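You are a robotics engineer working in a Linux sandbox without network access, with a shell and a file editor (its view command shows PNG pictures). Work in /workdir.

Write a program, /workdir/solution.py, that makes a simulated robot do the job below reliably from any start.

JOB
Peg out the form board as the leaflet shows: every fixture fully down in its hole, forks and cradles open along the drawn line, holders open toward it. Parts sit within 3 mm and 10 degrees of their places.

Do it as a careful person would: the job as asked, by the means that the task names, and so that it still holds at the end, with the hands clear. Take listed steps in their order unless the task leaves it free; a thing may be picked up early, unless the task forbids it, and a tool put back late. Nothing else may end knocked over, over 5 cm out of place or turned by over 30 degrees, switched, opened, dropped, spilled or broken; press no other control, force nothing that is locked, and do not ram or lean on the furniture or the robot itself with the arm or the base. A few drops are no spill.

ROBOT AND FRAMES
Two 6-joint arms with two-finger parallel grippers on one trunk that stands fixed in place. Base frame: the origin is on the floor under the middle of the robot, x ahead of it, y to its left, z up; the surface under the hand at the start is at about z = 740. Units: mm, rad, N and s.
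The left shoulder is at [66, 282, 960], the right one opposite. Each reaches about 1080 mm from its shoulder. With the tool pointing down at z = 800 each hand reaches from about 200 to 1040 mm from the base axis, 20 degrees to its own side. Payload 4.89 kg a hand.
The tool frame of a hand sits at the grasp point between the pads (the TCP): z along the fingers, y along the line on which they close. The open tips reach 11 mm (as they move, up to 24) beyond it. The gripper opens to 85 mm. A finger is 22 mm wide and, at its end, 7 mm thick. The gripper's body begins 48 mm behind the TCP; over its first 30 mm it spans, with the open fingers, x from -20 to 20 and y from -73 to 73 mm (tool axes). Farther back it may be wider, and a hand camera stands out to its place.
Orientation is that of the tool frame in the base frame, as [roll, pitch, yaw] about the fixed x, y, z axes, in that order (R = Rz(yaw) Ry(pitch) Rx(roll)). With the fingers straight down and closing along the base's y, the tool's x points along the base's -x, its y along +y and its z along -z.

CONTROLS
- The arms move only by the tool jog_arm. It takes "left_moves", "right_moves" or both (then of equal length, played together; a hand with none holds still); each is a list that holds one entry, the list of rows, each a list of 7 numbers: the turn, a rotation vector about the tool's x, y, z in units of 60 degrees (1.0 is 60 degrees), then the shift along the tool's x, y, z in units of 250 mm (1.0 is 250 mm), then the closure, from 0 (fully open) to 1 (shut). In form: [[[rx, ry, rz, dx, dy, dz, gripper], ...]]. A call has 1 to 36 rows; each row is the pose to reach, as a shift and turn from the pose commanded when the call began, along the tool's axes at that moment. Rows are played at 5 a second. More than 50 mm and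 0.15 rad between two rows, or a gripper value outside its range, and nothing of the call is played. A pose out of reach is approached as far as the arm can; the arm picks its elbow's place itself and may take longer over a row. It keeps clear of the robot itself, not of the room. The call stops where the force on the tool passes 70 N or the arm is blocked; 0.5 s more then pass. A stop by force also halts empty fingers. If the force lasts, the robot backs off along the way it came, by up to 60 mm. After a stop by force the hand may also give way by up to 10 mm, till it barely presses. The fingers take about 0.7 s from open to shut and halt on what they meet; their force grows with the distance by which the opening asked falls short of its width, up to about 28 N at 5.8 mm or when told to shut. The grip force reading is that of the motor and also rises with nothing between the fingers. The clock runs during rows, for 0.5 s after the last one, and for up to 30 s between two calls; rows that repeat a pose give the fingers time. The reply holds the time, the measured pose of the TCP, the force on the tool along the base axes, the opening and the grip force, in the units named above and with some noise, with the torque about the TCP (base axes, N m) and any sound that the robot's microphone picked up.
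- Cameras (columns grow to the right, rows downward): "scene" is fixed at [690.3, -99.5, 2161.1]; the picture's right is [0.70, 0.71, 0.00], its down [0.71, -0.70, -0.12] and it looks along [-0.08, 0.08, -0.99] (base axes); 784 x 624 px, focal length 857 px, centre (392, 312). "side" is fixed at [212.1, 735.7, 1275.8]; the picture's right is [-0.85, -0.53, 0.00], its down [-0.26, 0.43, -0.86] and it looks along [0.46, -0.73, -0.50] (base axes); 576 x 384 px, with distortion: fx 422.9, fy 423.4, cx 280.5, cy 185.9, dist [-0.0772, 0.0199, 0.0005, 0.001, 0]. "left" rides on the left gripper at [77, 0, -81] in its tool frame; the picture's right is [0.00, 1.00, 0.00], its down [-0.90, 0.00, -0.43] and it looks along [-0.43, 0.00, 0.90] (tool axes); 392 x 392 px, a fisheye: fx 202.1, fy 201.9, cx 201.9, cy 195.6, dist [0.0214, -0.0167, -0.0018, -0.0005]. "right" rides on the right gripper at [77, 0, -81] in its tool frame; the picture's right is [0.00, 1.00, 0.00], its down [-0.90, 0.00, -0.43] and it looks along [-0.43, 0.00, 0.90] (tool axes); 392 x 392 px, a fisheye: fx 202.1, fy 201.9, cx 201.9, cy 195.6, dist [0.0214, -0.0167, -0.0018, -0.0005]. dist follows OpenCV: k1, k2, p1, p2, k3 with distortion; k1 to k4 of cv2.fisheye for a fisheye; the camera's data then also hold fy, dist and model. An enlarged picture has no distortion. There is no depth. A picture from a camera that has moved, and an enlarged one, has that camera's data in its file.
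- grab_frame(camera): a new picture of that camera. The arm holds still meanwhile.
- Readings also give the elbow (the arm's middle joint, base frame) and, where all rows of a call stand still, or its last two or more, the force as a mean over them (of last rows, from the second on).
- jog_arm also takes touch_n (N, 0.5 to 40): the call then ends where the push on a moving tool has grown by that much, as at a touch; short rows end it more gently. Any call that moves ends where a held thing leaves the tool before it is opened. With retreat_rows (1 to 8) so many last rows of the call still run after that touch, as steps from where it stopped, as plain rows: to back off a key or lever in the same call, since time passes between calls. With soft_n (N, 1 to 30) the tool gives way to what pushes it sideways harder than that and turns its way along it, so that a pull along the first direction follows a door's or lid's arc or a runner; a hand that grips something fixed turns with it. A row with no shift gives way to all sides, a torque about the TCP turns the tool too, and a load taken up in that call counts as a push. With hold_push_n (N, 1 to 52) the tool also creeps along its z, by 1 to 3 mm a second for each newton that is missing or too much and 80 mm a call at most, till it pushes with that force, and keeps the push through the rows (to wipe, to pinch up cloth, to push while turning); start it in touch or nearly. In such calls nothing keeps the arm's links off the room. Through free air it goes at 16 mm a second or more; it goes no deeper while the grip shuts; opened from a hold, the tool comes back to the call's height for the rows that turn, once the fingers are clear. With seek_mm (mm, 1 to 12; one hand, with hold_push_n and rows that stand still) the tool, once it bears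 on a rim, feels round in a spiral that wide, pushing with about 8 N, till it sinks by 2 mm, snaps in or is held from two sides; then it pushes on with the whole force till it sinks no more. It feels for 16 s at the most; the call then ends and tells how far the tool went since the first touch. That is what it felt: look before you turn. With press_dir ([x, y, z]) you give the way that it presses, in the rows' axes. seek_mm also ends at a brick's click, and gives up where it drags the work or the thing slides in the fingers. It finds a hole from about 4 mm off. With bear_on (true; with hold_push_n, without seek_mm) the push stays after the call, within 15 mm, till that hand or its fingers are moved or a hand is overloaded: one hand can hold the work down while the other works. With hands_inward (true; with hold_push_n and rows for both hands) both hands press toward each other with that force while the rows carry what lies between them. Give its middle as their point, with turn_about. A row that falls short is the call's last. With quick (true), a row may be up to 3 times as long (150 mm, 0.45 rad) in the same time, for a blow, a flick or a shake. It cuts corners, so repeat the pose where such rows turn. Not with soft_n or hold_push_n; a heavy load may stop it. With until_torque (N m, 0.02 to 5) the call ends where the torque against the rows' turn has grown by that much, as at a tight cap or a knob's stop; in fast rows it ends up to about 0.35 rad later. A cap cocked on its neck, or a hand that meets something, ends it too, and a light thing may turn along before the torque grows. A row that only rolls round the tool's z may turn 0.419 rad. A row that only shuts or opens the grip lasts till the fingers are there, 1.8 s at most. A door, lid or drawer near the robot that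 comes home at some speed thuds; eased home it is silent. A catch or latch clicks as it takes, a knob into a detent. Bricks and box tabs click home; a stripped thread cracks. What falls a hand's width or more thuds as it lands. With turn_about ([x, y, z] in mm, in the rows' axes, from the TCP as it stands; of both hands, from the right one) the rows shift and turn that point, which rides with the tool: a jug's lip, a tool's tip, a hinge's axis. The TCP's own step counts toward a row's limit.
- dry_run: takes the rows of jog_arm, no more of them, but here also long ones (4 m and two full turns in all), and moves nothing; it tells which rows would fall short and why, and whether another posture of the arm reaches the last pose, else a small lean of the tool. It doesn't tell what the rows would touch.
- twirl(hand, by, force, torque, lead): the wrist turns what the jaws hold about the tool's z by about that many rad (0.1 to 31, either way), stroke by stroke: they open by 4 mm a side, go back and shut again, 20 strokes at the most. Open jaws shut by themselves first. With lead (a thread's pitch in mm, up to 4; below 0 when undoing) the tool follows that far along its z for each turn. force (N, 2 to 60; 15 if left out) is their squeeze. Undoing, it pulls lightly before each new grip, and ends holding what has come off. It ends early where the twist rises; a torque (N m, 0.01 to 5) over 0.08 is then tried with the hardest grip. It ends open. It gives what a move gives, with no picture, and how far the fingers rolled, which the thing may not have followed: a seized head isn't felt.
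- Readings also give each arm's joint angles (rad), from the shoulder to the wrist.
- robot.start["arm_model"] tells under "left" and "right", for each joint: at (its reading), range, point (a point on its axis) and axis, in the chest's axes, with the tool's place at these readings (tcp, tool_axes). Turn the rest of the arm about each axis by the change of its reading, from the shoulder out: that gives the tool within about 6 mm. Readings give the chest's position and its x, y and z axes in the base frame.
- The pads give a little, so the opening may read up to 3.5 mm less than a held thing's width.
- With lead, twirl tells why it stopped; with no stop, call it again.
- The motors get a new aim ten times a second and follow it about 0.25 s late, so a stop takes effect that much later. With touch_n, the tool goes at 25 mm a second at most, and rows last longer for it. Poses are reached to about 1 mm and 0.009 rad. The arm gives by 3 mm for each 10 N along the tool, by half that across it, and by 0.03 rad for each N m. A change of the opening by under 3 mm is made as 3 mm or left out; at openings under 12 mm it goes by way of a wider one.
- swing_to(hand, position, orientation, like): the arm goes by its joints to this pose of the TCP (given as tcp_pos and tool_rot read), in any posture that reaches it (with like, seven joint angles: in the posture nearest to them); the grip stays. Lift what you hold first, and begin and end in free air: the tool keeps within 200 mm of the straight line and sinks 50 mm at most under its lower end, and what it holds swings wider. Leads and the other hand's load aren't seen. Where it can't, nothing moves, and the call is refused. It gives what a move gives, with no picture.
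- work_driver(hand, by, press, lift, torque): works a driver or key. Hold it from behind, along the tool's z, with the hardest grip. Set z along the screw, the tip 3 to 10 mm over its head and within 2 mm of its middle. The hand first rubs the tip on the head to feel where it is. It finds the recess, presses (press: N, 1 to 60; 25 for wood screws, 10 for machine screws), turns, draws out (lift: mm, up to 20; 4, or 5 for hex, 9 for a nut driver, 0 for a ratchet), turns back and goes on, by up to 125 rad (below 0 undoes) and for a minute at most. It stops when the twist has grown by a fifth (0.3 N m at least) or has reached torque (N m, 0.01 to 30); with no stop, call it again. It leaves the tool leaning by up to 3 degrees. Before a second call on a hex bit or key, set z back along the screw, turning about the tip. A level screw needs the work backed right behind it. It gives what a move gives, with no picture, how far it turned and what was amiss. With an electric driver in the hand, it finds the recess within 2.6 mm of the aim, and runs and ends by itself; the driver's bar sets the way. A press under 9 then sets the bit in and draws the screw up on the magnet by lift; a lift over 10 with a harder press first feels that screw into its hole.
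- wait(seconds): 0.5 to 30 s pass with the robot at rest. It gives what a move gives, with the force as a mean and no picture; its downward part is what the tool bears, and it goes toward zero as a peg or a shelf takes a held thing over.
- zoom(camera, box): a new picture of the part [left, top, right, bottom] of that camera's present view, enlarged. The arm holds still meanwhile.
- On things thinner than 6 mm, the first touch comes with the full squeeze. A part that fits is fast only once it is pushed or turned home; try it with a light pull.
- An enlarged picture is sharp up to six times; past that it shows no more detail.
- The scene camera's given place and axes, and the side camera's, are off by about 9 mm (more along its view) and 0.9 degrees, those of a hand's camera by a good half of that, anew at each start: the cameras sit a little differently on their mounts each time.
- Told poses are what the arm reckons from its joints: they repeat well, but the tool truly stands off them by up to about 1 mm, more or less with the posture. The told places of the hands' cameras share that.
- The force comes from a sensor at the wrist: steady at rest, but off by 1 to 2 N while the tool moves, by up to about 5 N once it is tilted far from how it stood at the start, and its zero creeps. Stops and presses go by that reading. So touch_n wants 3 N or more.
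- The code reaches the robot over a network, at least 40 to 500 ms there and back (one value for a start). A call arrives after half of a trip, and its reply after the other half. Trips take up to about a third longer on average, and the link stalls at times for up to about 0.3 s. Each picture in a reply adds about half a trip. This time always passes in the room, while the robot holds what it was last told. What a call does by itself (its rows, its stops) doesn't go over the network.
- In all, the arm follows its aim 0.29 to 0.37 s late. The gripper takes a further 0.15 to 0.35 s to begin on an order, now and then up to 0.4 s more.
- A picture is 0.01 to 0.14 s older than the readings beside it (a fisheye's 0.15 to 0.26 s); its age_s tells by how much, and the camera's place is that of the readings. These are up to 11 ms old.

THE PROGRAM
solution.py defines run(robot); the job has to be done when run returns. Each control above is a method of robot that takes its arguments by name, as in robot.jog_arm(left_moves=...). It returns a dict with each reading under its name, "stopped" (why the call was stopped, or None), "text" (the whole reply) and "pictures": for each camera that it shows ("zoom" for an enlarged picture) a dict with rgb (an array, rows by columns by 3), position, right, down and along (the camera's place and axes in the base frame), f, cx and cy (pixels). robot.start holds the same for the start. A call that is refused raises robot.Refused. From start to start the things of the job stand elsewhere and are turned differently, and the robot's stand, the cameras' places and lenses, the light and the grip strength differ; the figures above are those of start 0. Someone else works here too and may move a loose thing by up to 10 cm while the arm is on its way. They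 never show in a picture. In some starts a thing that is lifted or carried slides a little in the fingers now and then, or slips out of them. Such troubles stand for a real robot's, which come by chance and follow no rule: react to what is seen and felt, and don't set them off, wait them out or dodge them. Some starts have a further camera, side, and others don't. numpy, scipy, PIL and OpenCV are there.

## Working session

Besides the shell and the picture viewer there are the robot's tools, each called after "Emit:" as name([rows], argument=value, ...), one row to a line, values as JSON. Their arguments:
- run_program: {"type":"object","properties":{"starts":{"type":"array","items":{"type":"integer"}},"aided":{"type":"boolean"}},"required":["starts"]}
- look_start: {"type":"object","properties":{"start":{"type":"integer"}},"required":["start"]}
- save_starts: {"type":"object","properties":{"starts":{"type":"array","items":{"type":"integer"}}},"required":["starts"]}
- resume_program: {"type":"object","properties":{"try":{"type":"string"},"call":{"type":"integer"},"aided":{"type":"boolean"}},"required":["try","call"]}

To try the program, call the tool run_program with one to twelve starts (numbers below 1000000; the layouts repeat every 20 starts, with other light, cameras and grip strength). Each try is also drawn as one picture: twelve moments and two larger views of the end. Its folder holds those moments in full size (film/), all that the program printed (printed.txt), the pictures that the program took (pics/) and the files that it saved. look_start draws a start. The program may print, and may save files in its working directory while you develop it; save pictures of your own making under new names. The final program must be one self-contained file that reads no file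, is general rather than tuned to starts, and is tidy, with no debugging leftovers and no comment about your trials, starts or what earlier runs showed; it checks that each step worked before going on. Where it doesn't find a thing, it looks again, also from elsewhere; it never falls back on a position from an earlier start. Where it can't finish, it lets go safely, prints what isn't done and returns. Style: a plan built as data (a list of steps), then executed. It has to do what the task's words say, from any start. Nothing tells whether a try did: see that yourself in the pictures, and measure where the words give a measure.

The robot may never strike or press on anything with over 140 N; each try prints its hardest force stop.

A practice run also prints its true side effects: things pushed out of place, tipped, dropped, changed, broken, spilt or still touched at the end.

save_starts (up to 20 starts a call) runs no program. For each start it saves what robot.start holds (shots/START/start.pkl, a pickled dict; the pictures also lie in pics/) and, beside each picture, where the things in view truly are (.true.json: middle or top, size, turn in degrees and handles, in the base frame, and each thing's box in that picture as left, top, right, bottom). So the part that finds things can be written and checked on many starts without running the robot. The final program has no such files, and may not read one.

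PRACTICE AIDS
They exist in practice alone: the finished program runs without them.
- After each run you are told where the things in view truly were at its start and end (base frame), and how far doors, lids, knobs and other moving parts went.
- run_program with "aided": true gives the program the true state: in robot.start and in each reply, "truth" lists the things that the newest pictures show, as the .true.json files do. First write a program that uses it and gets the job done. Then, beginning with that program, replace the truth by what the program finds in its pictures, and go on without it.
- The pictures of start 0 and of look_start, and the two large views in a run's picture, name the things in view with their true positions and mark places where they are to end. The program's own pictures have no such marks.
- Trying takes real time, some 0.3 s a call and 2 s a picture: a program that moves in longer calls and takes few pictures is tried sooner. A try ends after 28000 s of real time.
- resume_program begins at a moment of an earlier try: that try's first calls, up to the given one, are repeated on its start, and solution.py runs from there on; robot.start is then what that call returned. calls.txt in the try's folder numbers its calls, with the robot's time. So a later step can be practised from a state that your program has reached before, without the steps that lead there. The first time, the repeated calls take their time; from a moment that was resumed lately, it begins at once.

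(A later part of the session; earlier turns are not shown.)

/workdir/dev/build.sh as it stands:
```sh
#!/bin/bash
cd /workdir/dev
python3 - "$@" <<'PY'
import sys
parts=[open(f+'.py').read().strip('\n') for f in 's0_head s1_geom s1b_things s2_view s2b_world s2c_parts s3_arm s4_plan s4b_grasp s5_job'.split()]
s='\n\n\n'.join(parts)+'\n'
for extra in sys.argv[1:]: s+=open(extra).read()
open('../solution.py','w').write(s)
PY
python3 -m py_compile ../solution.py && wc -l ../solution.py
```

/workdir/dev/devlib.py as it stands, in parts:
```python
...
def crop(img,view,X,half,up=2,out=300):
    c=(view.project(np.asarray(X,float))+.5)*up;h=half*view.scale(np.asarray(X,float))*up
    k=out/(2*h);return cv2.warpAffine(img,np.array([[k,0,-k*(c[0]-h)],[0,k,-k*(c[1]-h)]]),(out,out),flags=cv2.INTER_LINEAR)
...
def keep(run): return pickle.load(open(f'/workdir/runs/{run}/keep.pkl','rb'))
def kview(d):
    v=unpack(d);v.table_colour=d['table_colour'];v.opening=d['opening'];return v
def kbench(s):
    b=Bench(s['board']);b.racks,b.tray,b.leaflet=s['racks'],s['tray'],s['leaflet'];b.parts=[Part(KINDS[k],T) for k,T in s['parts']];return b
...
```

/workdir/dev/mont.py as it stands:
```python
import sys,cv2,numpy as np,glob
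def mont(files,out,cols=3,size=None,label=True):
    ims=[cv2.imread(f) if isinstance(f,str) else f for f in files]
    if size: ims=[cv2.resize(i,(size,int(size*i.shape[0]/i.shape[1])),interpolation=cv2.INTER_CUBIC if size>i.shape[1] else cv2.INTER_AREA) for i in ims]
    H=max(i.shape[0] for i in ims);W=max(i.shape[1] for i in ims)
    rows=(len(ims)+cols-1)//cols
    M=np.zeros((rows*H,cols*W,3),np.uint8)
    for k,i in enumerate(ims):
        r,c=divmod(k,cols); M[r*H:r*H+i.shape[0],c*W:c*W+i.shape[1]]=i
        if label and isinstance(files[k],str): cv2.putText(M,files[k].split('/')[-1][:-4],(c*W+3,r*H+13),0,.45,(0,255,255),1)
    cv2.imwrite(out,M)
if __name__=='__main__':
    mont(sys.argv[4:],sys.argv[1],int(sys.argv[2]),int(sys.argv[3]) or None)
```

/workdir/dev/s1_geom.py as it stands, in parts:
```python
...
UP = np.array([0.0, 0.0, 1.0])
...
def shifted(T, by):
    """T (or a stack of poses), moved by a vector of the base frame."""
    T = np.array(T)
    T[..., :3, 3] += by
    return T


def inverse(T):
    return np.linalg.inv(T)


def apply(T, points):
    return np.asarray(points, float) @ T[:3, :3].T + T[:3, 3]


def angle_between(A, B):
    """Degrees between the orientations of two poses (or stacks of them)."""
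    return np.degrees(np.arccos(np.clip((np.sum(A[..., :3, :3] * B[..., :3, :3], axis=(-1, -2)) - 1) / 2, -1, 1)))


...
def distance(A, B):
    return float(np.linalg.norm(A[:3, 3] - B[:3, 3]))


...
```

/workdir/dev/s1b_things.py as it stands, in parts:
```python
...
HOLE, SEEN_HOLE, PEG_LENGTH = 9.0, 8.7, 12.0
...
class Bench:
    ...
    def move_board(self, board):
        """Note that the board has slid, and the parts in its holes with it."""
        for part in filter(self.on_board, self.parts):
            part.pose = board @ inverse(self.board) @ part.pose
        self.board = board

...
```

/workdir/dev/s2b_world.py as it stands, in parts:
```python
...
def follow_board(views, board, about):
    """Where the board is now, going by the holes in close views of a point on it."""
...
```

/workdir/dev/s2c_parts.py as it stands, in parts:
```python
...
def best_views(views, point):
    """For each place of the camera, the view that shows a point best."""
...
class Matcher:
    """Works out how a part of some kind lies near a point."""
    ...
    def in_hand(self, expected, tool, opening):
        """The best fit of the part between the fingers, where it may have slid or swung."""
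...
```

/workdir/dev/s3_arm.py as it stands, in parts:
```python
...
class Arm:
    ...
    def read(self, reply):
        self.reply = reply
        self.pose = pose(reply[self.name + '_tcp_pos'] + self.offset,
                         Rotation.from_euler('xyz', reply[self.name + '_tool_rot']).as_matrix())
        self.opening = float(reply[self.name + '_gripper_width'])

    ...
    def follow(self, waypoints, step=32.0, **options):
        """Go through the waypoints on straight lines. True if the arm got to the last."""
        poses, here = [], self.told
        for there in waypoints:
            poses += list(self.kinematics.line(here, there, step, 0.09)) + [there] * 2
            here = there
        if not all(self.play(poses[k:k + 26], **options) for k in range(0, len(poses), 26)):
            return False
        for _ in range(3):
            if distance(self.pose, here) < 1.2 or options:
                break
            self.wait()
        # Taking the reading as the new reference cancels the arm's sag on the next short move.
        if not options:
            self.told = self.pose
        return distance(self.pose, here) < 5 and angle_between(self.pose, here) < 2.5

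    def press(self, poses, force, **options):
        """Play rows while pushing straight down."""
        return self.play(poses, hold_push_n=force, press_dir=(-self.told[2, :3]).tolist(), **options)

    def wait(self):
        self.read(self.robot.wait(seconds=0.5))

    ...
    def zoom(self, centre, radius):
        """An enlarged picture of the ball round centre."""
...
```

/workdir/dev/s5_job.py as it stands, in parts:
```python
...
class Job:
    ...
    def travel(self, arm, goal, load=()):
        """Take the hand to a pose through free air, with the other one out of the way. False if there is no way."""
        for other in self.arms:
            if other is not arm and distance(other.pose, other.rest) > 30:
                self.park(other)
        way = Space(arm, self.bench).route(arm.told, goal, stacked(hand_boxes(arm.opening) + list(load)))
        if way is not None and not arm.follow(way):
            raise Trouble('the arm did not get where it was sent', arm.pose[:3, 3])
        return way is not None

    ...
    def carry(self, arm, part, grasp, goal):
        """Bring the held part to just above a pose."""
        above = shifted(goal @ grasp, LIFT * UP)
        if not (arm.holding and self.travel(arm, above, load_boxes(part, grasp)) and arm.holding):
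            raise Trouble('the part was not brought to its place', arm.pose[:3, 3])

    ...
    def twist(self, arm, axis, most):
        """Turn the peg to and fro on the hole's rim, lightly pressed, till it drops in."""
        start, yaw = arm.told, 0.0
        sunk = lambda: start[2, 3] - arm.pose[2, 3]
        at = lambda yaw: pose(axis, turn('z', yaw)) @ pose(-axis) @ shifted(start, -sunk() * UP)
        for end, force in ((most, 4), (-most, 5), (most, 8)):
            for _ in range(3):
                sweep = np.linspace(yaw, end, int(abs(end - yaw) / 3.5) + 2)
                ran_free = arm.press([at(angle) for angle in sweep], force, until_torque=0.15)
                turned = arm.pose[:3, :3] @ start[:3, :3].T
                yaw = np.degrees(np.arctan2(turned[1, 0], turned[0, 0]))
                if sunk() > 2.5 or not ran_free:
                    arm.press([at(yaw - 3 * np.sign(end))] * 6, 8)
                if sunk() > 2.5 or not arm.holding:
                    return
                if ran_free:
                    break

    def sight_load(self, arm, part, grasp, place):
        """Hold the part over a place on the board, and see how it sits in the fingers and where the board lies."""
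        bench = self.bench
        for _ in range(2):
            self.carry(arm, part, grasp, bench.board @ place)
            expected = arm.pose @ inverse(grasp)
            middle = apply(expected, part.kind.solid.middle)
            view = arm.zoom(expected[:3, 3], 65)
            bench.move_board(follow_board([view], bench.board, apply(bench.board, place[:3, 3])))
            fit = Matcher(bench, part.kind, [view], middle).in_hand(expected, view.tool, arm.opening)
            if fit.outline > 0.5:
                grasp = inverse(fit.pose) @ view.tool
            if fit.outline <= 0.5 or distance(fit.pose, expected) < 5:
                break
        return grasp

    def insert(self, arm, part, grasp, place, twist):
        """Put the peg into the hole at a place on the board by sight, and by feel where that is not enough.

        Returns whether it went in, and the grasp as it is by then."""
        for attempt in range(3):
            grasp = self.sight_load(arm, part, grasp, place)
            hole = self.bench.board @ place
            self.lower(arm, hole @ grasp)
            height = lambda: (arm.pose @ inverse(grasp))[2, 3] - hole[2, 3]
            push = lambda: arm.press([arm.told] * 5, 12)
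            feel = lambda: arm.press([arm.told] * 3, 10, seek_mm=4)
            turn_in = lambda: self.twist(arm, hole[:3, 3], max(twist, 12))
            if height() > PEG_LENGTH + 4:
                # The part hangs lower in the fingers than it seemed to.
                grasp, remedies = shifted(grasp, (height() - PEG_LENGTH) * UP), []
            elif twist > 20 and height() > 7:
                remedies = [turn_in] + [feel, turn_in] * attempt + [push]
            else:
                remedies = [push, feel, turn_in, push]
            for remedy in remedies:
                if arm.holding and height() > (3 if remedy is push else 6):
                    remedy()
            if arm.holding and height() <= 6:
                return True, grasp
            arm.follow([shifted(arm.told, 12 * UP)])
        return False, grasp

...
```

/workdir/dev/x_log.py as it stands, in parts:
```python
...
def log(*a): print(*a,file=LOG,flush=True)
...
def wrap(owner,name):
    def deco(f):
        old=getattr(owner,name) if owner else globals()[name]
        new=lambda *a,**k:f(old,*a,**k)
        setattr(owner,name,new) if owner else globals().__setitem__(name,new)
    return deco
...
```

```bash
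cd /workdir/dev; for r in 48 50; do grep -B9 -A8 "TROUBLE the arm did not" ../runs/017_start$r/log.txt | cut -c1-170; echo ======; done; head -c 1500 ../runs/017_start48/calls.txt; grep -n "stopped\|block" ../runs/017_start48/calls.txt | head -5 | cut -c1-300
```

```text
    play ['hold_push_n'] t589 z0.0 w20.8 None
    play ['hold_push_n', 'until_torque'] t591 z0.0 w20.8  the torque grew by the amount asked; the commande
    play ['hold_push_n'] t593 z-0.1 w20.8 None
    play ['hold_push_n', 'until_torque'] t594 z0.1 w20.8  the torque grew by the amount asked; the commande
    play ['hold_push_n'] t596 z0.0 w20.8 None
    play ['hold_push_n', 'until_torque'] t599 z-0.0 w20.8 None
    play ['hold_push_n', 'until_torque'] t602 z0.0 w20.8 None
    play ['hold_push_n'] t604 z-0.1 w20.8 None
  lower (0.1,0.3,8.0) stop
  TROUBLE the arm did not get where it was sent; it was put back [[-84.0, 295.0, 3.0], [0.0, 112.0, 68.0]]
SURVEY#26 [ 15. 315.] 24 parts 18 -> 19 fitted 6 ['cr:seat(-84,295,10) y90']
  board (-0.8,-0.5,0.0) 0.17 244
SURVEY#27 [1. 0.] 24 parts 19 -> 20 fitted 6 ['pl:L90(0,144,11) h-88 xz-1.0']
MOVE t689 l cr:seat(-82,296,10) y90 -> T(90,113) c0.41 w21/31 tilt 0/0 tipz 8 cam 0
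  look#28 s108 o0.96 c1.00 (-0.1,0.6,-0.0)r(-0.0,-0.0,-0.3) 
  grip at (-0.8,-0.4,0.1)r(0.0,0.1,-0.1) w30.9 
  board (0.1,0.3,0.0) 0.01 2
  hand w20.8 #29 s96 o0.90 c1.00 (0.2,0.1,3.4)r(-0.0,-0.4,-0.1) 
======
======
1 3.9 s jog_arm
2 8.0 s jog_arm
3 8.2 s grab_frame
4 14.0 s jog_arm
5 14.2 s zoom
6 14.7 s zoom
7 19.0 s jog_arm
8 19.2 s zoom
9 21.7 s jog_arm
10 22.0 s zoom
11 25.3 s jog_arm
12 25.6 s zoom
13 28.8 s jog_arm
14 29.1 s zoom
15 33.4 s jog_arm
16 33.7 s zoom
17 37.9 s jog_arm
18 38.2 s zoom
19 42.4 s jog_arm
20 42.7 s zoom
21 49.9 s jog_arm
22 50.1 s zoom
23 50.5 s zoom
24 51.0 s zoom
25 51.4 s zoom
26 51.8 s zoom
27 52.1 s zoom
28 52.6 s zoom
29 55.8 s jog_arm
30 56.1 s zoom
31 56.5 s zoom
32 57.0 s zoom
33 57.4 s zoom
34 57.8 s zoom
35 58.2 s zoom
36 58.6 s zoom
37 62.6 s jog_arm
38 62.8 s zoom
39 63.2 s zoom
40 63.6 s zoom
41 64.0 s zoom
42 64.4 s zoom
43 64.8 s zoom
44 65.2 s zoom
45 68.3 s jog_arm
46 68.6 s zoom
47 69.0 s zoom
48 69.4 s zoom
49 69.8 s zoom
50 70.2 s zoom
51 70.6 s zoom
52 71.0 s zoom
53 89.1 s jog_arm
54 90.4 s wait
55 91.7 s wait
56 93.0 s wait
57 97.3 s jog_arm
58 98.6 s wait
59 99.9 s wait
60 101.1 s wait
61 101.4 s zoom
62 101.8 s zoom
63 106.1 s jog_arm
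64 106.4 s zoom
65 108.9 s jog_arm
66 109.2 s zoom
67 112.5 s jog_arm
68 112.8 s zoom
69 116.0 s jog_arm
70 116.4 s zoom
71 120.6 s jog_arm
72 120.9 s zoom
73 125.2 s jog_arm
74 125.5 s zoom
75 129.7 s jog_arm
76 129.9 s zoom
77 136.6 s jog_arm
78 136.9 s zoom
79 137.2 s zoom
80 137.7 s zoom
81 138.1 s zoom
82 138.5 s zoom
83 138.9 s zoom
84 139.3 s zoom
85 142.6 s jog_arm
86 142.8 s zoom
87 143.3 s zoom
88 143.7 s zoom
89 144.1 s zoom
90 144.5 s zoom
91 144.9 s zoom
92 145.3 s zoom
93 149.2 s jog_arm
```

```bash
cd /workdir/dev; awk '/^MOVE/{m++} m>=7 && m<=10' ../runs/017_start48/log.txt | cut -c1-150 | head -75; grep "SURVEY" ../runs/017_start48/log.txt | cut -c1-200; echo; grep -A12 "TROUBLE" ../runs/017_start50/log.txt | cut -c1-170 | head -30
```

```text
MOVE t440 l sw:L90(-204,91,-4) h90 xz-0.0 -> T(90,-158) c1.69 w22/32 tilt 60/30 tipz 11 cam -50
  look#19 s73 o0.88 c1.00 (-0.2,-0.3,-0.0)r(-0.0,0.0,0.8) 
  grip at (0.8,-0.1,-0.2)r(0.3,0.1,0.2) w31.9 
  board (0.2,0.1,0.0) -0.03 4
  hand w22.1 #20 s34 o0.64 c0.49 (0.6,0.2,0.5)r(0.0,0.0,-0.0) NOT PLAIN
      TRUE (0.4,-0.5,3.1) tilt 2 
  lower (-1.2,-0.4,10.8) stop
    play ['hold_push_n'] t481 z-8.7 w22.1 None
  look#21 s75 o0.95 c0.36 (0.9,-0.1,-0.1)r(-0.1,-0.0,1.2) 
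MOVE t490 l cr:L89(4,202,-7) h-24 xz-0.0 -> table(-205,83) c4.69 w30/40 tilt 1/0 tipz 13 cam 0
  look#22 s91 o0.92 c0.99 (-0.0,0.4,0.0)r(0.0,-0.0,-0.1) 
  grip at (0.8,-0.6,0.3)r(0.0,0.3,0.2) w39.9 
  lower (0.2,0.5,-0.4) 
  look#23 s100 o0.94 c0.99 (4.6,2.6,0.0)r(-0.0,0.0,11.4) 
MOVE t535 l cr:seat(-84,295,10) y90 -> T(0,112) c0.41 w21/31 tilt 0/0 tipz 8 cam 0
  look#24 s105 o0.97 c1.00 (0.1,0.7,0.0)r(0.0,-0.0,-0.1) 
  grip at (0.3,-0.4,-0.3)r(-0.0,0.0,0.0) w30.9 
  board (0.4,0.5,0.0) 0.00 5
  hand w20.8 #25 s93 o0.85 c1.00 (0.0,0.0,0.0)r(0.0,-0.0,-0.0) 
      TRUE (-0.7,-0.3,-0.1) tilt 1 
  lower (0.0,-0.3,7.7) stop
    play ['hold_push_n'] t579 z-0.1 w20.8 None
    play ['hold_push_n', 'seek_mm'] t585 z0.6 w20.8  it sank and bears again, or is held from two side
    play ['hold_push_n', 'until_torque'] t587 z-0.1 w20.8  the torque grew by the amount asked; the commande
    play ['hold_push_n'] t589 z0.0 w20.8 None
    play ['hold_push_n', 'until_torque'] t591 z0.0 w20.8  the torque grew by the amount asked; the commande
    play ['hold_push_n'] t593 z-0.1 w20.8 None
    play ['hold_push_n', 'until_torque'] t594 z0.1 w20.8  the torque grew by the amount asked; the commande
    play ['hold_push_n'] t596 z0.0 w20.8 None
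    play ['hold_push_n', 'until_torque'] t599 z-0.0 w20.8 None
    play ['hold_push_n', 'until_torque'] t602 z0.0 w20.8 None
    play ['hold_push_n'] t604 z-0.1 w20.8 None
  lower (0.1,0.3,8.0) stop
  TROUBLE the arm did not get where it was sent; it was put back [[-84.0, 295.0, 3.0], [0.0, 112.0, 68.0]]
SURVEY#26 [ 15. 315.] 24 parts 18 -> 19 fitted 6 ['cr:seat(-84,295,10) y90']
  board (-0.8,-0.5,0.0) 0.17 244
SURVEY#27 [1. 0.] 24 parts 19 -> 20 fitted 6 ['pl:L90(0,144,11) h-88 xz-1.0']
MOVE t689 l cr:seat(-82,296,10) y90 -> T(90,113) c0.41 w21/31 tilt 0/0 tipz 8 cam 0
  look#28 s108 o0.96 c1.00 (-0.1,0.6,-0.0)r(-0.0,-0.0,-0.3) 
  grip at (-0.8,-0.4,0.1)r(0.0,0.1,-0.1) w30.9 
  board (0.1,0.3,0.0) 0.01 2
  hand w20.8 #29 s96 o0.90 c1.00 (0.2,0.1,3.4)r(-0.0,-0.4,-0.1) 
      TRUE (-0.9,-0.5,3.9) tilt 1 SLID
  lower (0.4,0.0,0.2) 
  look#30 s105 o0.97 c1.00 (0.2,0.1,0.0)r(-0.1,0.0,0.1) 
SURVEY#0 [  15. -315.] 24 parts 0 -> 11 fitted 0 []
SURVEY#1 [ 15. 315.] 24 parts 11 -> 19 fitted 0 []
SURVEY#26 [ 15. 315.] 24 parts 18 -> 19 fitted 6 ['cr:seat(-84,295,10) y90']
SURVEY#27 [1. 0.] 24 parts 19 -> 20 fitted 6 ['pl:L90(0,144,11) h-88 xz-1.0']
SURVEY#74 [1. 1.] 24 parts 20 -> 19 fitted 18 []
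SURVEY#78 [1. 1.] 24 parts 19 -> 19 fitted 19 []

  TROUBLE the part slipped out of the fingers [[-0.0, -155.0, 65.0]]
  board (-0.8,0.6,0.0) -0.38 185
SURVEY#17 [ 0. -1.] 18 parts 18 -> 19 fitted 4 ['sw:L89(1,-111,11) h89 xz-1.0']
MOVE t496 r sw:L89(1,-111,11) h89 xz-1.0 -> T(0,-157) c1.67 w28/38 tilt 45/45 tipz 17 cam 71
  look#18 s83 o0.95 c0.82 (0.6,-1.7,0.0)r(0.0,-0.0,0.1) 
  grip at (0.2,0.1,0.2)r(0.2,-0.3,-0.1) w37.5 
  board (0.9,-0.1,0.0) 0.00 3
  hand w27.9 #19 s75 o0.91 c0.75 (-0.4,0.3,-0.3)r(-0.0,0.0,0.0) 
      TRUE (-0.1,0.4,-1.9) tilt 1 
  lower (0.5,0.2,-1.0) 
  look#20 s110 o0.95 c0.63 (0.3,0.4,-0.1)r(-0.4,0.1,-0.6) 
MOVE t465 l sw:L90(-44,415,-4) h99 xz0.0 -> spare(90,-112) c2.51 w22/32 tilt 60/30 tipz 11 cam -50
  look#21 s75 o0.88 c0.98 (0.6,-0.8,-0.0)r(0.0,0.0,-0.2) 
--
  TROUBLE the part slipped out of the fingers [[-109.0, 33.0, 59.0]]
  board (0.4,-1.0,0.0) -0.04 150
SURVEY#48 [-0. -1.] 18 parts 18 -> 19 fitted 11 ['po:L91(-82,22,10) h-35 xz0.2']
MOVE t1099 r po:L91(-82,22,10) h-35 xz0.2 -> T(-90,22) c2.27 w14/24 tilt 32/60 tipz 17 cam -87
  look#49 s99 o0.93 c0.99 (-0.5,-0.2,-0.0)r(0.0,0.0,-0.6) 
  grip at (-0.4,0.3,-0.4)r(-0.1,-0.1,0.1) w23.7 
  board (0.5,-0.4,0.0) 0.13 7
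  hand w14.1 #50 s76 o0.79 c0.97 (0.5,0.3,0.4)r(-0.0,0.0,0.0) 
      TRUE (0.6,0.3,1.0) tilt 1 
  lower (-0.6,-0.4,0.1) 
  look#51 s94 o0.96 c0.99 (0.2,-0.3,0.0)r(0.1,-0.0,0.0) 
MOVE t1146 r fo:seat(-95,-295,20) y88 -> T(-90,68) c0.20 w20/30 tilt 0/0 tipz 10 cam 0
  look#52 s92 o0.92 c0.99 (-0.0,-1.5,-0.0)r(-0.0,-0.0,-1.3) 
```

```bash
cd /workdir/dev; grep "^MOVE\|^SURVEY\|TROUBLE" ../runs/017_start48/log.txt | cut -c1-130; sed -n '/^SURVEY#74/,$p' ../runs/017_start48/log.txt | cut -c1-150; OMP_NUM_THREADS=1 python3 - <<'E'
from devlib import *
K=keep('017_start48');ims=[]
for n in (22,25,27,74):
    k=K[n];b=kbench(k['bench']);X=apply(b.board,(0,150,12))
    vs=best_views([kview(d) for d in k['views']],X) if k['tag']=='survey' else [kview(k['views'][0])]
    for v in vs[:3]:
        raw=cv2.resize(v.rgb[:,:,::-1],None,fx=2,fy=2,interpolation=cv2.INTER_CUBIC)
        ims.append(crop(raw,v,X,70,up=2,out=300) if k['tag']=='survey' else cv2.resize(raw,(300,300)))
mont(ims,'/tmp/a.png',4)
E
```

```text
SURVEY#0 [  15. -315.] 24 parts 0 -> 11 fitted 0 []
SURVEY#1 [ 15. 315.] 24 parts 11 -> 19 fitted 0 []
MOVE t154 l pl:seat(-84,345,12) y-89 -> T(90,158) c0.31 w22/32 tilt 0/0 tipz 7 cam 0
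MOVE t220 l pl:seat(-28,295,12) y0 -> T(-90,158) c0.33 w20/30 tilt 0/0 tipz 7 cam 0
MOVE t254 l pl:up(120,341,3) y-55 -> T(0,158) c0.44 w22/32 tilt 0/0 tipz 17 cam 0
MOVE t296 l sw:seat(-84,245,12) y-178 -> T(-90,-158) c0.47 w28/38 tilt 0/0 tipz 5 cam 0
MOVE t350 l sw:L90(18,401,-7) h34 xz1.0 -> T(0,-158) c1.64 w28/38 tilt 45/45 tipz 17 cam -71
MOVE t400 l sw:L90(164,213,-4) h5 xz0.0 -> table(-205,82) c3.88 w30/40 tilt 14/15 tipz 15 cam -26
MOVE t440 l sw:L90(-204,91,-4) h90 xz-0.0 -> T(90,-158) c1.69 w22/32 tilt 60/30 tipz 11 cam -50
MOVE t490 l cr:L89(4,202,-7) h-24 xz-0.0 -> table(-205,83) c4.69 w30/40 tilt 1/0 tipz 13 cam 0
MOVE t535 l cr:seat(-84,295,10) y90 -> T(0,112) c0.41 w21/31 tilt 0/0 tipz 8 cam 0
  TROUBLE the arm did not get where it was sent; it was put back [[-84.0, 295.0, 3.0], [0.0, 112.0, 68.0]]
SURVEY#26 [ 15. 315.] 24 parts 18 -> 19 fitted 6 ['cr:seat(-84,295,10) y90']
SURVEY#27 [1. 0.] 24 parts 19 -> 20 fitted 6 ['pl:L90(0,144,11) h-88 xz-1.0']
MOVE t689 l cr:seat(-82,296,10) y90 -> T(90,113) c0.41 w21/31 tilt 0/0 tipz 8 cam 0
MOVE t775 l cr:L90(-201,93,-7) h101 xz0.0 -> spare(-45,112) c2.65 w26/36 tilt 45/45 tipz 13 cam 71
MOVE t817 l pl:L90(0,143,11) h-88 xz-1.0 -> spare(90,-112) c1.77 w20/30 tilt 45/45 tipz 19 cam -71
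MOVE t846 l cr:seat(-45,112,8) y-179 -> T(0,112) c0.39 w21/31 tilt 0/0 tipz 8 cam 0
MOVE t742 r po:up(-80,-213,9) y79 -> T(-90,22) c1.02 w19/29 tilt 0/0 tipz 18 cam 0
MOVE t922 r po:up(-118,-364,9) y91 -> T(-90,-68) c1.02 w19/29 tilt 0/0 tipz 18 cam 0
MOVE t980 r po:seat(26,-246,18) y0 -> T(90,22) c1.02 w19/29 tilt 0/0 tipz 16 cam 0
MOVE t1020 r po:seat(-30,-295,18) y0 -> T(90,-68) c1.04 w19/29 tilt 0/0 tipz 16 cam 0
MOVE t1053 r fo:seat(-85,-295,20) y89 -> T(-90,68) c0.20 w20/30 tilt 0/0 tipz 10 cam 0
MOVE t1097 r fo:seat(-30,-346,20) y89 -> T(0,68) c0.36 w20/30 tilt 0/0 tipz 12 cam 0
MOVE t1144 r fo:seat(-30,-245,19) y0 -> T(0,-23) c0.18 w20/30 tilt 0/0 tipz 10 cam 0
MOVE t1184 r fo:seat(26,-346,20) y90 -> T(0,-112) c0.35 w20/30 tilt 0/0 tipz 12 cam 0
MOVE t1232 r fo:seat(27,-295,19) y89 -> T(45,-67) c0.33 w20/30 tilt 1/0 tipz 12 cam 0
MOVE t1269 r fo:seat(82,-345,20) y0 -> T(45,23) c0.32 w20/30 tilt 0/0 tipz 12 cam 0
MOVE t1304 r fo:seat(82,-295,19) y0 -> T(-45,23) c0.16 w20/30 tilt 0/0 tipz 10 cam 0
SURVEY#74 [1. 1.] 24 parts 20 -> 19 fitted 18 []
MOVE t893 l pl:seat(90,-112,9) y-87 -> T(0,158) c0.37 w20/30 tilt 0/0 tipz 7 cam 0
SURVEY#78 [1. 1.] 24 parts 19 -> 19 fitted 19 []
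SURVEY#74 [1. 1.] 24 parts 20 -> 19 fitted 18 []
MOVE t893 l pl:seat(90,-112,9) y-87 -> T(0,158) c0.37 w20/30 tilt 0/0 tipz 7 cam 0
  look#75 s90 o0.96 c1.00 (-0.1,0.2,-0.0)r(0.0,-0.0,-1.1) 
  grip at (0.3,-0.2,-0.2)r(0.2,0.5,-0.0) w30.9 
  board (0.4,0.4,0.0) 0.04 5
  hand w19.9 #76 s77 o0.80 c1.00 (0.3,0.1,0.3)r(-0.0,-0.0,0.0) 
      TRUE (1.0,0.3,0.5) tilt 1 
  lower (0.2,-0.1,0.5) stop
  look#77 s93 o0.93 c1.00 (0.1,0.4,-0.1)r(0.1,-0.0,0.0) 
  board (-0.5,-0.5,0.0) -0.05 132
SURVEY#78 [1. 1.] 24 parts 19 -> 19 fitted 19 []
END real 1168 cpu 203 pics 259
```

View /tmp/a.png

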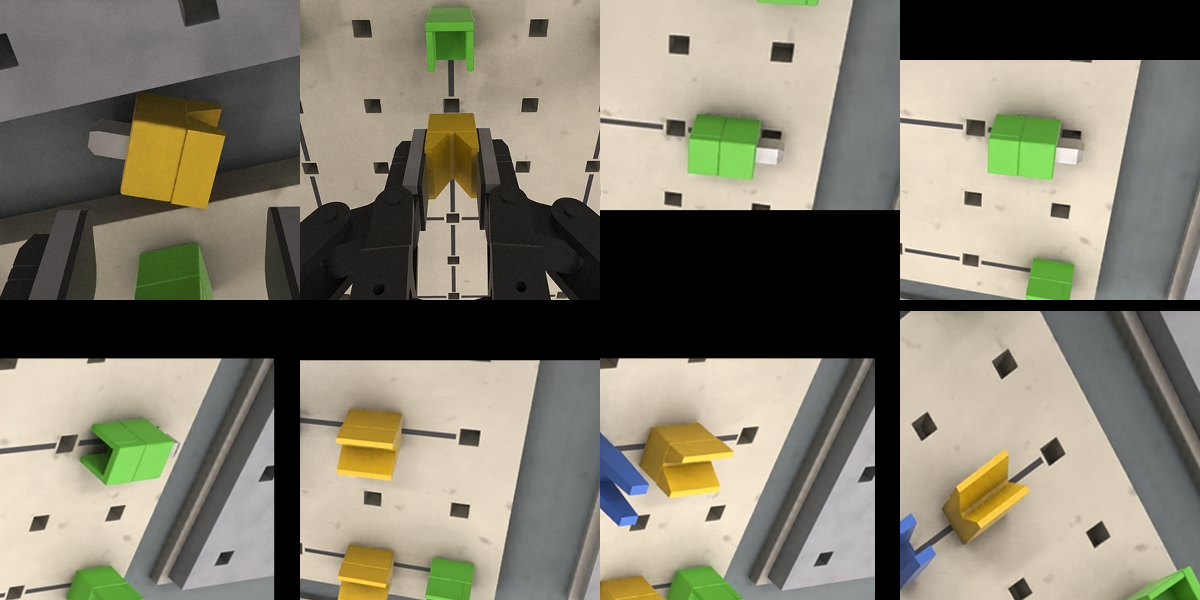

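```bash
cd /workdir/dev; awk '$2>565 && $2<630' ../runs/017_start48/calls.txt | tr '\n' ';'; echo; grep -n -B3 -A6 "TROUBLE" ../runs/017_start50/log.txt | head -14 | cut -c1-170; grep "play \[\]" ../runs/017_start50/log.txt | cut -c1-170; awk '$2>395 && $2<500' ../runs/017_start50/calls.txt | grep -v zoom | tr '\n' ';'; grep -c wait ../runs/017_start*/calls.txt; ls ../runs/017_start50/film
```

```text
258 567.9 s jog_arm;259 569.2 s wait;260 570.4 s wait;261 571.7 s wait;262 572.0 s zoom;263 574.1 s jog_arm;264 576.9 s jog_arm;265 578.9 s jog_arm;266 585.4 s jog_arm;267 587.3 s jog_arm;268 589.4 s jog_arm;269 590.8 s jog_arm;270 592.9 s jog_arm;271 594.2 s jog_arm;272 596.4 s jog_arm;273 599.1 s jog_arm;274 601.6 s jog_arm;275 603.5 s jog_arm;276 605.0 s jog_arm;277 606.3 s wait;278 607.5 s wait;279 608.8 s wait;280 611.9 s jog_arm;281 613.2 s wait;282 614.5 s wait;283 615.8 s wait;284 617.0 s wait;285 623.2 s jog_arm;286 629.4 s jog_arm;
41-  look#16 s108 o0.96 c0.95 (0.4,-0.2,-0.0)r(0.0,0.0,0.4) 
42-  grip at (-0.6,0.2,-0.2)r(0.1,-0.2,-0.1) w38.4 
43-    play [] t457 z-50.2 w0.0  the held thing left the tool; the commanded pose 
44:  TROUBLE the part slipped out of the fingers [[-0.0, -155.0, 65.0]]
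45-  board (-0.8,0.6,0.0) -0.38 185
46-SURVEY#17 [ 0. -1.] 18 parts 18 -> 19 fitted 4 ['sw:L89(1,-111,11) h89 xz-1.0']
47-MOVE t496 r sw:L89(1,-111,11) h89 xz-1.0 -> T(0,-157) c1.67 w28/38 tilt 45/45 tipz 17 cam 71
48-  look#18 s83 o0.95 c0.82 (0.6,-1.7,0.0)r(0.0,-0.0,0.1) 
49-  grip at (0.2,0.1,0.2)r(0.2,-0.3,-0.1) w37.5 
50-  board (0.9,-0.1,0.0) 0.00 3
--
139-  look#47 s97 o0.89 c0.99 (0.4,0.2,0.0)r(0.0,-0.0,0.4) 
140-  grip at (0.2,0.5,-0.2)r(-0.1,-0.1,-0.0) w24.0 
141-    play [] t1071 z-1.0 w0.0  the held thing left the tool; the commanded pose 
    play [] t457 z-50.2 w0.0  the held thing left the tool; the commanded pose 
    play [] t1071 z-1.0 w0.0  the held thing left the tool; the commanded pose 
179 395.3 s jog_arm;181 399.7 s jog_arm;182 401.6 s jog_arm;183 403.7 s jog_arm;184 409.9 s jog_arm;185 413.2 s jog_arm;187 417.4 s jog_arm;188 420.9 s jog_arm;189 422.9 s jog_arm;190 425.3 s jog_arm;192 432.7 s jog_arm;193 435.8 s jog_arm;194 437.4 s jog_arm;196 441.9 s jog_arm;197 444.0 s jog_arm;198 446.1 s jog_arm;199 452.3 s jog_arm;200 456.6 s jog_arm;201 458.0 s wait;202 464.2 s jog_arm;203 465.4 s jog_arm;204 470.9 s jog_arm;205 472.2 s wait;206 473.5 s wait;207 474.8 s wait;208 476.3 s jog_arm;216 482.8 s jog_arm;217 484.1 s wait;218 485.4 s wait;219 486.7 s wait;227 496.1 s jog_arm;../runs/017_start48/calls.txt:104
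../runs/017_start50/calls.txt:102
../runs/017_start54/calls.txt:94
../runs/017_start59/calls.txt:61
../runs/017_start61/calls.txt:111
../runs/017_start81/calls.txt:96
00_0s.png
01_38s.png
02_109s.png
03_143s.png
04_232s.png
05_337s.png
06_489s.png
07_681s.png
08_940s.png
09_1099s.png
10_1288s.png
11_1497s.png
```

```bash
cd /workdir/dev; sed -n 40p ../runs/017_start50/log.txt | cut -c1-150; OMP_NUM_THREADS=1 python3 - <<'E'
from devlib import *
K=keep('017_start50');k=K[17];b=kbench(k['bench'])
seen=[]
for d in k['views']:
    e=tuple(apply(inverse(b.board),d['camera'][:3,3]).round())
    if e not in seen: seen.append(e);print(e,d['tool'][:3,3].round(),Rotation.from_matrix(d['tool'][:3,:3]).as_euler('xyz',degrees=True).round())
print(b.board[:3,3])
E
awk '$2>440 && $2<520' ../runs/017_start50/calls.txt | tr '\n' ';'; cat ../runs/017_start50/printed.txt; ls ../runs/017_start50/ ../runs/017_start50/pics | head -20
```

```text
MOVE t425 l sw:seat(27,345,12) y-90 -> T(0,-158) c0.56 w28/38 tilt 15/15 tipz 12 cam -26
(np.float64(-208.0), np.float64(162.0), np.float64(310.0)) [ 650.  113. 1005.] [-161.   16.  180.]
(np.float64(-207.0), np.float64(-164.0), np.float64(310.0)) [ 648. -153. 1005.] [161.  15. 180.]
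(np.float64(-5.0), np.float64(10.0), np.float64(382.0)) [ 810.  -54. 1042.] [-179.   -4.  145.]
[754.80543692 -19.4306787  757.93962792]
196 441.9 s jog_arm;197 444.0 s jog_arm;198 446.1 s jog_arm;199 452.3 s jog_arm;200 456.6 s jog_arm;201 458.0 s wait;202 464.2 s jog_arm;203 465.4 s jog_arm;204 470.9 s jog_arm;205 472.2 s wait;206 473.5 s wait;207 474.8 s wait;208 476.3 s jog_arm;209 476.6 s zoom;210 477.1 s zoom;211 477.6 s zoom;212 478.1 s zoom;213 478.6 s zoom;214 479.1 s zoom;215 479.5 s zoom;216 482.8 s jog_arm;217 484.1 s wait;218 485.4 s wait;219 486.7 s wait;220 486.9 s zoom;221 487.4 s zoom;222 487.8 s zoom;223 488.3 s zoom;224 488.7 s zoom;225 489.2 s zoom;226 489.7 s zoom;227 496.1 s jog_arm;228 496.4 s zoom;229 496.8 s zoom;230 497.2 s zoom;231 497.6 s zoom;232 498.1 s zoom;233 498.6 s zoom;234 499.0 s zoom;235 514.1 s jog_arm;236 518.4 s jog_arm;237 518.7 s zoom;switch holder: the part slipped out of the fingers
switch holder: the arm did not get where it was sent
post: the part slipped out of the fingers
The form board is pegged out.
../runs/017_start50/:
calls.txt
film
film.png
keep.pkl
log.txt
pics
printed.txt
solution.py

../runs/017_start50/pics:
000_left.json
000_left.png
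000_right.json
000_right.png
000_scene.json
000_scene.png
000_side.json
000_side.png
004_scene.json
```

```bash
cd /workdir/dev; python3 - <<'E'
def sub(f,*pairs):
    s=open(f).read()
    for a,b in pairs:
        assert s.count(a)==1,(f,a,s.count(a))
        s=s.replace(a,b)
    open(f,'w').write(s)
sub('s3_arm.py',
('''        poses, here = [], self.told
        for there in waypoints:
''','''        poses, here, slack = [], self.told, 5 + 0.01 * distance(self.told, waypoints[-1])
        for there in waypoints:
'''),
('''        for _ in range(3):
            if distance(self.pose, here) < 1.2 or options:
                break
            self.wait()
        # Taking the reading as the new reference cancels the arm's sag on the next short move.
        if not options:
            self.told = self.pose
        return distance(self.pose, here) < 5 and angle_between(self.pose, here) < 2.5
''','''        if not options:
            before = here
            for _ in range(3):
                if distance(self.pose, here) > 1.2 and distance(self.pose, before) > 0.4:
                    before = self.pose
                    self.wait()
            # Taking the reading as the new reference cancels the arm's sag on the next short move.
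            self.told = self.pose
        return distance(self.pose, here) < slack and angle_between(self.pose, here) < 2.5
'''))
sub('s5_job.py',
('''        if way is not None and not arm.follow(way):
''','''        # The last leg is a move of its own, so that it takes up the error of the long ones.
        if way is not None and not all(arm.follow(legs) for legs in (way[:-1], way[-1:]) if legs):
'''),
('''                if ran_free:
                    break

    def sight_load(self, arm, part, grasp, place):
        """Hold the part over a place on the board, and see how it sits in the fingers and where the board lies."""
        bench = self.bench
        for _ in range(2):
            self.carry(arm, part, grasp, bench.board @ place)
            expected = arm.pose @ inverse(grasp)
            middle = apply(expected, part.kind.solid.middle)
            view = arm.zoom(expected[:3, 3], 65)
            bench.move_board(follow_board([view], bench.board, apply(bench.board, place[:3, 3])))
            fit = Matcher(bench, part.kind, [view], middle).in_hand(expected, view.tool, arm.opening)
            if fit.outline > 0.5:
                grasp = inverse(fit.pose) @ view.tool
            if fit.outline <= 0.5 or distance(fit.pose, expected) < 5:
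                break
        return grasp
''','''                if ran_free:
                    break
        # A peg that is left twisted in a hole would take the board along when it is lifted.
        arm.press([at(angle) for angle in np.linspace(yaw, 0, int(abs(yaw) / 3.5) + 3)], 2)

    def sight(self, arm, part, grasp):
        """See how the part sits in the fingers. Returns the view, the grasp, and whether the part has slid far."""
        expected = arm.pose @ inverse(grasp)
        view = arm.zoom(expected[:3, 3], 65)
        matcher = Matcher(self.bench, part.kind, [view], apply(expected, part.kind.solid.middle))
        fit = matcher.in_hand(expected, view.tool, arm.opening)
        if fit.outline < 0.5:
            return view, grasp, False
        return view, inverse(fit.pose) @ view.tool, distance(fit.pose, expected) > 4.5

    def aim(self, arm, part, grasp, place):
        """Hold the part over a place on the board, and note where the board lies. Returns the grasp as it is seen."""
        bench = self.bench
        for _ in range(2):
            self.carry(arm, part, grasp, bench.board @ place)
            view, grasp, has_slid = self.sight(arm, part, grasp)
            bench.move_board(follow_board([view], bench.board, apply(bench.board, place[:3, 3])))
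            if not has_slid:
                break
        return grasp
'''),
("self.sight_load(arm, part, grasp, place)","self.aim(arm, part, grasp, place)"),
('''            if height() > PEG_LENGTH + 4:
''','''            if arm.holding and height() > 6:
                _, seen, has_slid = self.sight(arm, part, grasp)
                grasp = seen if has_slid else grasp
            if height() > PEG_LENGTH + 4:
'''))
open('x_slide.py','w').write('''

FAKE=itertools.cycle([8,14,10,7,18])
@wrap(Job,'aim')
def _(old,s,*a):
    d=next(FAKE);log('  FAKE',d)
    return shifted(old(s,*a),-d*UP)
''')
E
sed -n '/def twist/,/def check_placed/p' s5_job.py; ./build.sh x_log.py x_slide.py
```

```text
    def twist(self, arm, axis, most):
        """Turn the peg to and fro on the hole's rim, lightly pressed, till it drops in."""
        start, yaw = arm.told, 0.0
        sunk = lambda: start[2, 3] - arm.pose[2, 3]
        at = lambda yaw: pose(axis, turn('z', yaw)) @ pose(-axis) @ shifted(start, -sunk() * UP)
        for end, force in ((most, 4), (-most, 5), (most, 8)):
            for _ in range(3):
                sweep = np.linspace(yaw, end, int(abs(end - yaw) / 3.5) + 2)
                ran_free = arm.press([at(angle) for angle in sweep], force, until_torque=0.15)
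                turned = arm.pose[:3, :3] @ start[:3, :3].T
                yaw = np.degrees(np.arctan2(turned[1, 0], turned[0, 0]))
                if sunk() > 2.5 or not ran_free:
                    arm.press([at(yaw - 3 * np.sign(end))] * 6, 8)
                if sunk() > 2.5 or not arm.holding:
                    return
                if ran_free:
                    break
        # A peg that is left twisted in a hole would take the board along when it is lifted.
        arm.press([at(angle) for angle in np.linspace(yaw, 0, int(abs(yaw) / 3.5) + 3)], 2)

    def sight(self, arm, part, grasp):
        """See how the part sits in the fingers. Returns the view, the grasp, and whether the part has slid far."""
        expected = arm.pose @ inverse(grasp)
        view = arm.zoom(expected[:3, 3], 65)
        matcher = Matcher(self.bench, part.kind, [view], apply(expected, part.kind.solid.middle))
        fit = matcher.in_hand(expected, view.tool, arm.opening)
        if fit.outline < 0.5:
            return view, grasp, False
        return view, inverse(fit.pose) @ view.tool, distance(fit.pose, expected) > 4.5

    def aim(self, arm, part, grasp, place):
        """Hold the part over a place on the board, and note where the board lies. Returns the grasp as it is seen."""
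        bench = self.bench
        for _ in range(2):
            self.carry(arm, part, grasp, bench.board @ place)
            view, grasp, has_slid = self.sight(arm, part, grasp)
            bench.move_board(follow_board([view], bench.board, apply(bench.board, place[:3, 3])))
            if not has_slid:
                break
        return grasp

    def insert(self, arm, part, grasp, place, twist):
        """Put the peg into the hole at a place on the board by sight, and by feel where that is not enough.

        Returns whether it went in, and the grasp as it is by then."""
        for attempt in range(3):
            grasp = self.aim(arm, part, grasp, place)
            hole = self.bench.board @ place
            self.lower(arm, hole @ grasp)
            height = lambda: (arm.pose @ inverse(grasp))[2, 3] - hole[2, 3]
            push = lambda: arm.press([arm.told] * 5, 12)
            feel = lambda: arm.press([arm.told] * 3, 10, seek_mm=4)
            turn_in = lambda: self.twist(arm, hole[:3, 3], max(twist, 12))
            if arm.holding and height() > 6:
                _, seen, has_slid = self.sight(arm, part, grasp)
                grasp = seen if has_slid else grasp
            if height() > PEG_LENGTH + 4:
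                # The part hangs lower in the fingers than it seemed to.
                grasp, remedies = shifted(grasp, (height() - PEG_LENGTH) * UP), []
            elif twist > 20 and height() > 7:
                remedies = [turn_in] + [feel, turn_in] * attempt + [push]
            else:
                remedies = [push, feel, turn_in, push]
            for remedy in remedies:
                if arm.holding and height() > (3 if remedy is push else 6):
                    remedy()
            if arm.holding and height() <= 6:
                return True, grasp
            arm.follow([shifted(arm.told, 12 * UP)])
        return False, grasp

    def check_placed(self, arm, part, in_hole):
1974 ../solution.py
```

Emit:
run_program(starts=[51,52], aided=true)

```text
start 51: the program ran to its end; ended at 1642 s after 820 calls; force stops 0; side effects: none; picture: runs/018_start51/film.png
truly, at the start (base frame, mm): form board middle [655.0, -70.0, 749.0], turned -90.0 degrees; plug holder middle [643.0, 356.0, 750.0], turned 2.0 degrees; plug holder middle [628.0, 224.0, 770.0], turned 7.0 degrees; plug holder middle [727.0, 135.0, 750.0], turned 173.0 degrees; switch holder middle [578.0, 168.0, 770.0], turned -173.0 degrees; switch holder middle [790.0, 280.0, 751.0], turned -32.0 degrees; switch holder middle [739.0, 238.0, 770.0], turned -173.0 degrees; ferrite cradle middle [822.0, 174.0, 750.0], turned -81.0 degrees; ferrite cradle middle [634.0, 175.0, 768.0], turned 7.0 degrees; corner post middle [725.0, -281.0, 766.0], turned 67.0 degrees; corner post middle [537.0, -363.0, 766.0], turned -99.0 degrees; corner post middle [774.0, -393.0, 766.0], turned 121.0 degrees; corner post middle [683.0, -315.0, 775.0], turned 0.0 degrees; routing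 fork middle [683.0, -415.0, 777.0], turned -90.0 degrees; routing fork middle [739.0, -365.0, 777.0], turned 0.0 degrees; routing fork middle [571.0, -365.0, 777.0], turned -90.0 degrees
truly, at the end (base frame, mm): form board middle [654.0, -70.0, 749.0], turned -90.0 degrees; plug holder middle [743.0, 87.0, 767.0], turned -90.0 degrees; plug holder middle [563.0, 87.0, 767.0], turned -90.0 degrees; plug holder middle [653.0, 87.0, 767.0], turned -89.0 degrees; switch holder middle [565.0, -228.0, 767.0], turned 91.0 degrees; switch holder middle [745.0, -227.0, 767.0], turned 90.0 degrees; switch holder middle [655.0, -228.0, 767.0], turned 90.0 degrees; ferrite cradle middle [744.0, 43.0, 765.0], turned -90.0 degrees; ferrite cradle middle [653.0, 42.0, 765.0], turned -89.0 degrees; corner post middle [564.0, -48.0, 773.0], turned 95.0 degrees; corner post middle [744.0, -137.0, 773.0], turned -92.0 degrees; corner post middle [564.0, -138.0, 773.0], turned 179.0 degrees; corner post middle [744.0, -48.0, 773.0], turned 91.0 degrees; routing fork middle [655.0, -183.0, 774.0], turned 90.0 degrees; routing fork middle [609.0, -48.0, 774.0], turned 0.0 degrees; routing fork middle [564.0, -4.0, 774.0], turned 90.0 degrees
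plug holder: the peg did not go into its hole; it was put back
plug holder: the part is not as it was put
cradle: the part was not where it had been
The form board is pegged out.

start 52: the program ran to its end; ended at 1160 s after 566 calls; force stops 0; side effects: none; picture: runs/018_start52/film.png
truly, at the start (base frame, mm): form board middle [655.0, -20.0, 749.0], turned -90.0 degrees; plug holder middle [710.0, 408.0, 750.0], turned 179.0 degrees; plug holder middle [627.0, 275.0, 770.0], turned 0.0 degrees; plug holder middle [683.0, 225.0, 770.0], turned -90.0 degrees; switch holder middle [571.0, 225.0, 770.0], turned -180.0 degrees; switch holder middle [809.0, 229.0, 754.0], turned -125.0 degrees; switch holder middle [807.0, 265.0, 751.0], turned -8.0 degrees; ferrite cradle middle [571.0, 275.0, 768.0], turned -90.0 degrees; ferrite cradle middle [627.0, 225.0, 768.0], turned 0.0 degrees; corner post middle [637.0, -397.0, 766.0], turned 100.0 degrees; corner post middle [571.0, -365.0, 775.0], turned 0.0 degrees; corner post middle [669.0, -233.0, 766.0], turned 53.0 degrees; corner post middle [773.0, -251.0, 766.0], turned -18.0 degrees; routing fork middle [683.0, -365.0, 777.0], turned -90.0 degrees; routing fork middle [739.0, -315.0, 777.0], turned 0.0 degrees; routing fork middle [571.0, -315.0, 777.0], turned -90.0 degrees
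truly, at the end (base frame, mm): form board middle [655.0, -20.0, 749.0], turned -90.0 degrees; plug holder middle [655.0, 138.0, 767.0], turned -92.0 degrees; plug holder middle [565.0, 137.0, 767.0], turned -90.0 degrees; plug holder middle [745.0, 138.0, 767.0], turned -90.0 degrees; switch holder middle [565.0, -177.0, 767.0], turned 90.0 degrees; switch holder middle [655.0, -177.0, 767.0], turned 90.0 degrees; switch holder middle [745.0, -177.0, 767.0], turned 90.0 degrees; ferrite cradle middle [655.0, 92.0, 765.0], turned -90.0 degrees; ferrite cradle middle [745.0, 93.0, 765.0], turned -91.0 degrees; corner post middle [745.0, 3.0, 773.0], turned -85.0 degrees; corner post middle [745.0, -87.0, 773.0], turned 0.0 degrees; corner post middle [565.0, 3.0, 773.0], turned 87.0 degrees; corner post middle [565.0, -87.0, 773.0], turned 4.0 degrees; routing fork middle [655.0, -132.0, 774.0], turned 90.0 degrees; routing fork middle [610.0, 3.0, 774.0], turned 0.0 degrees; routing fork middle [565.0, 48.0, 774.0], turned 90.0 degrees
plug holder: the part slipped out of the fingers
The form board is pegged out.
```

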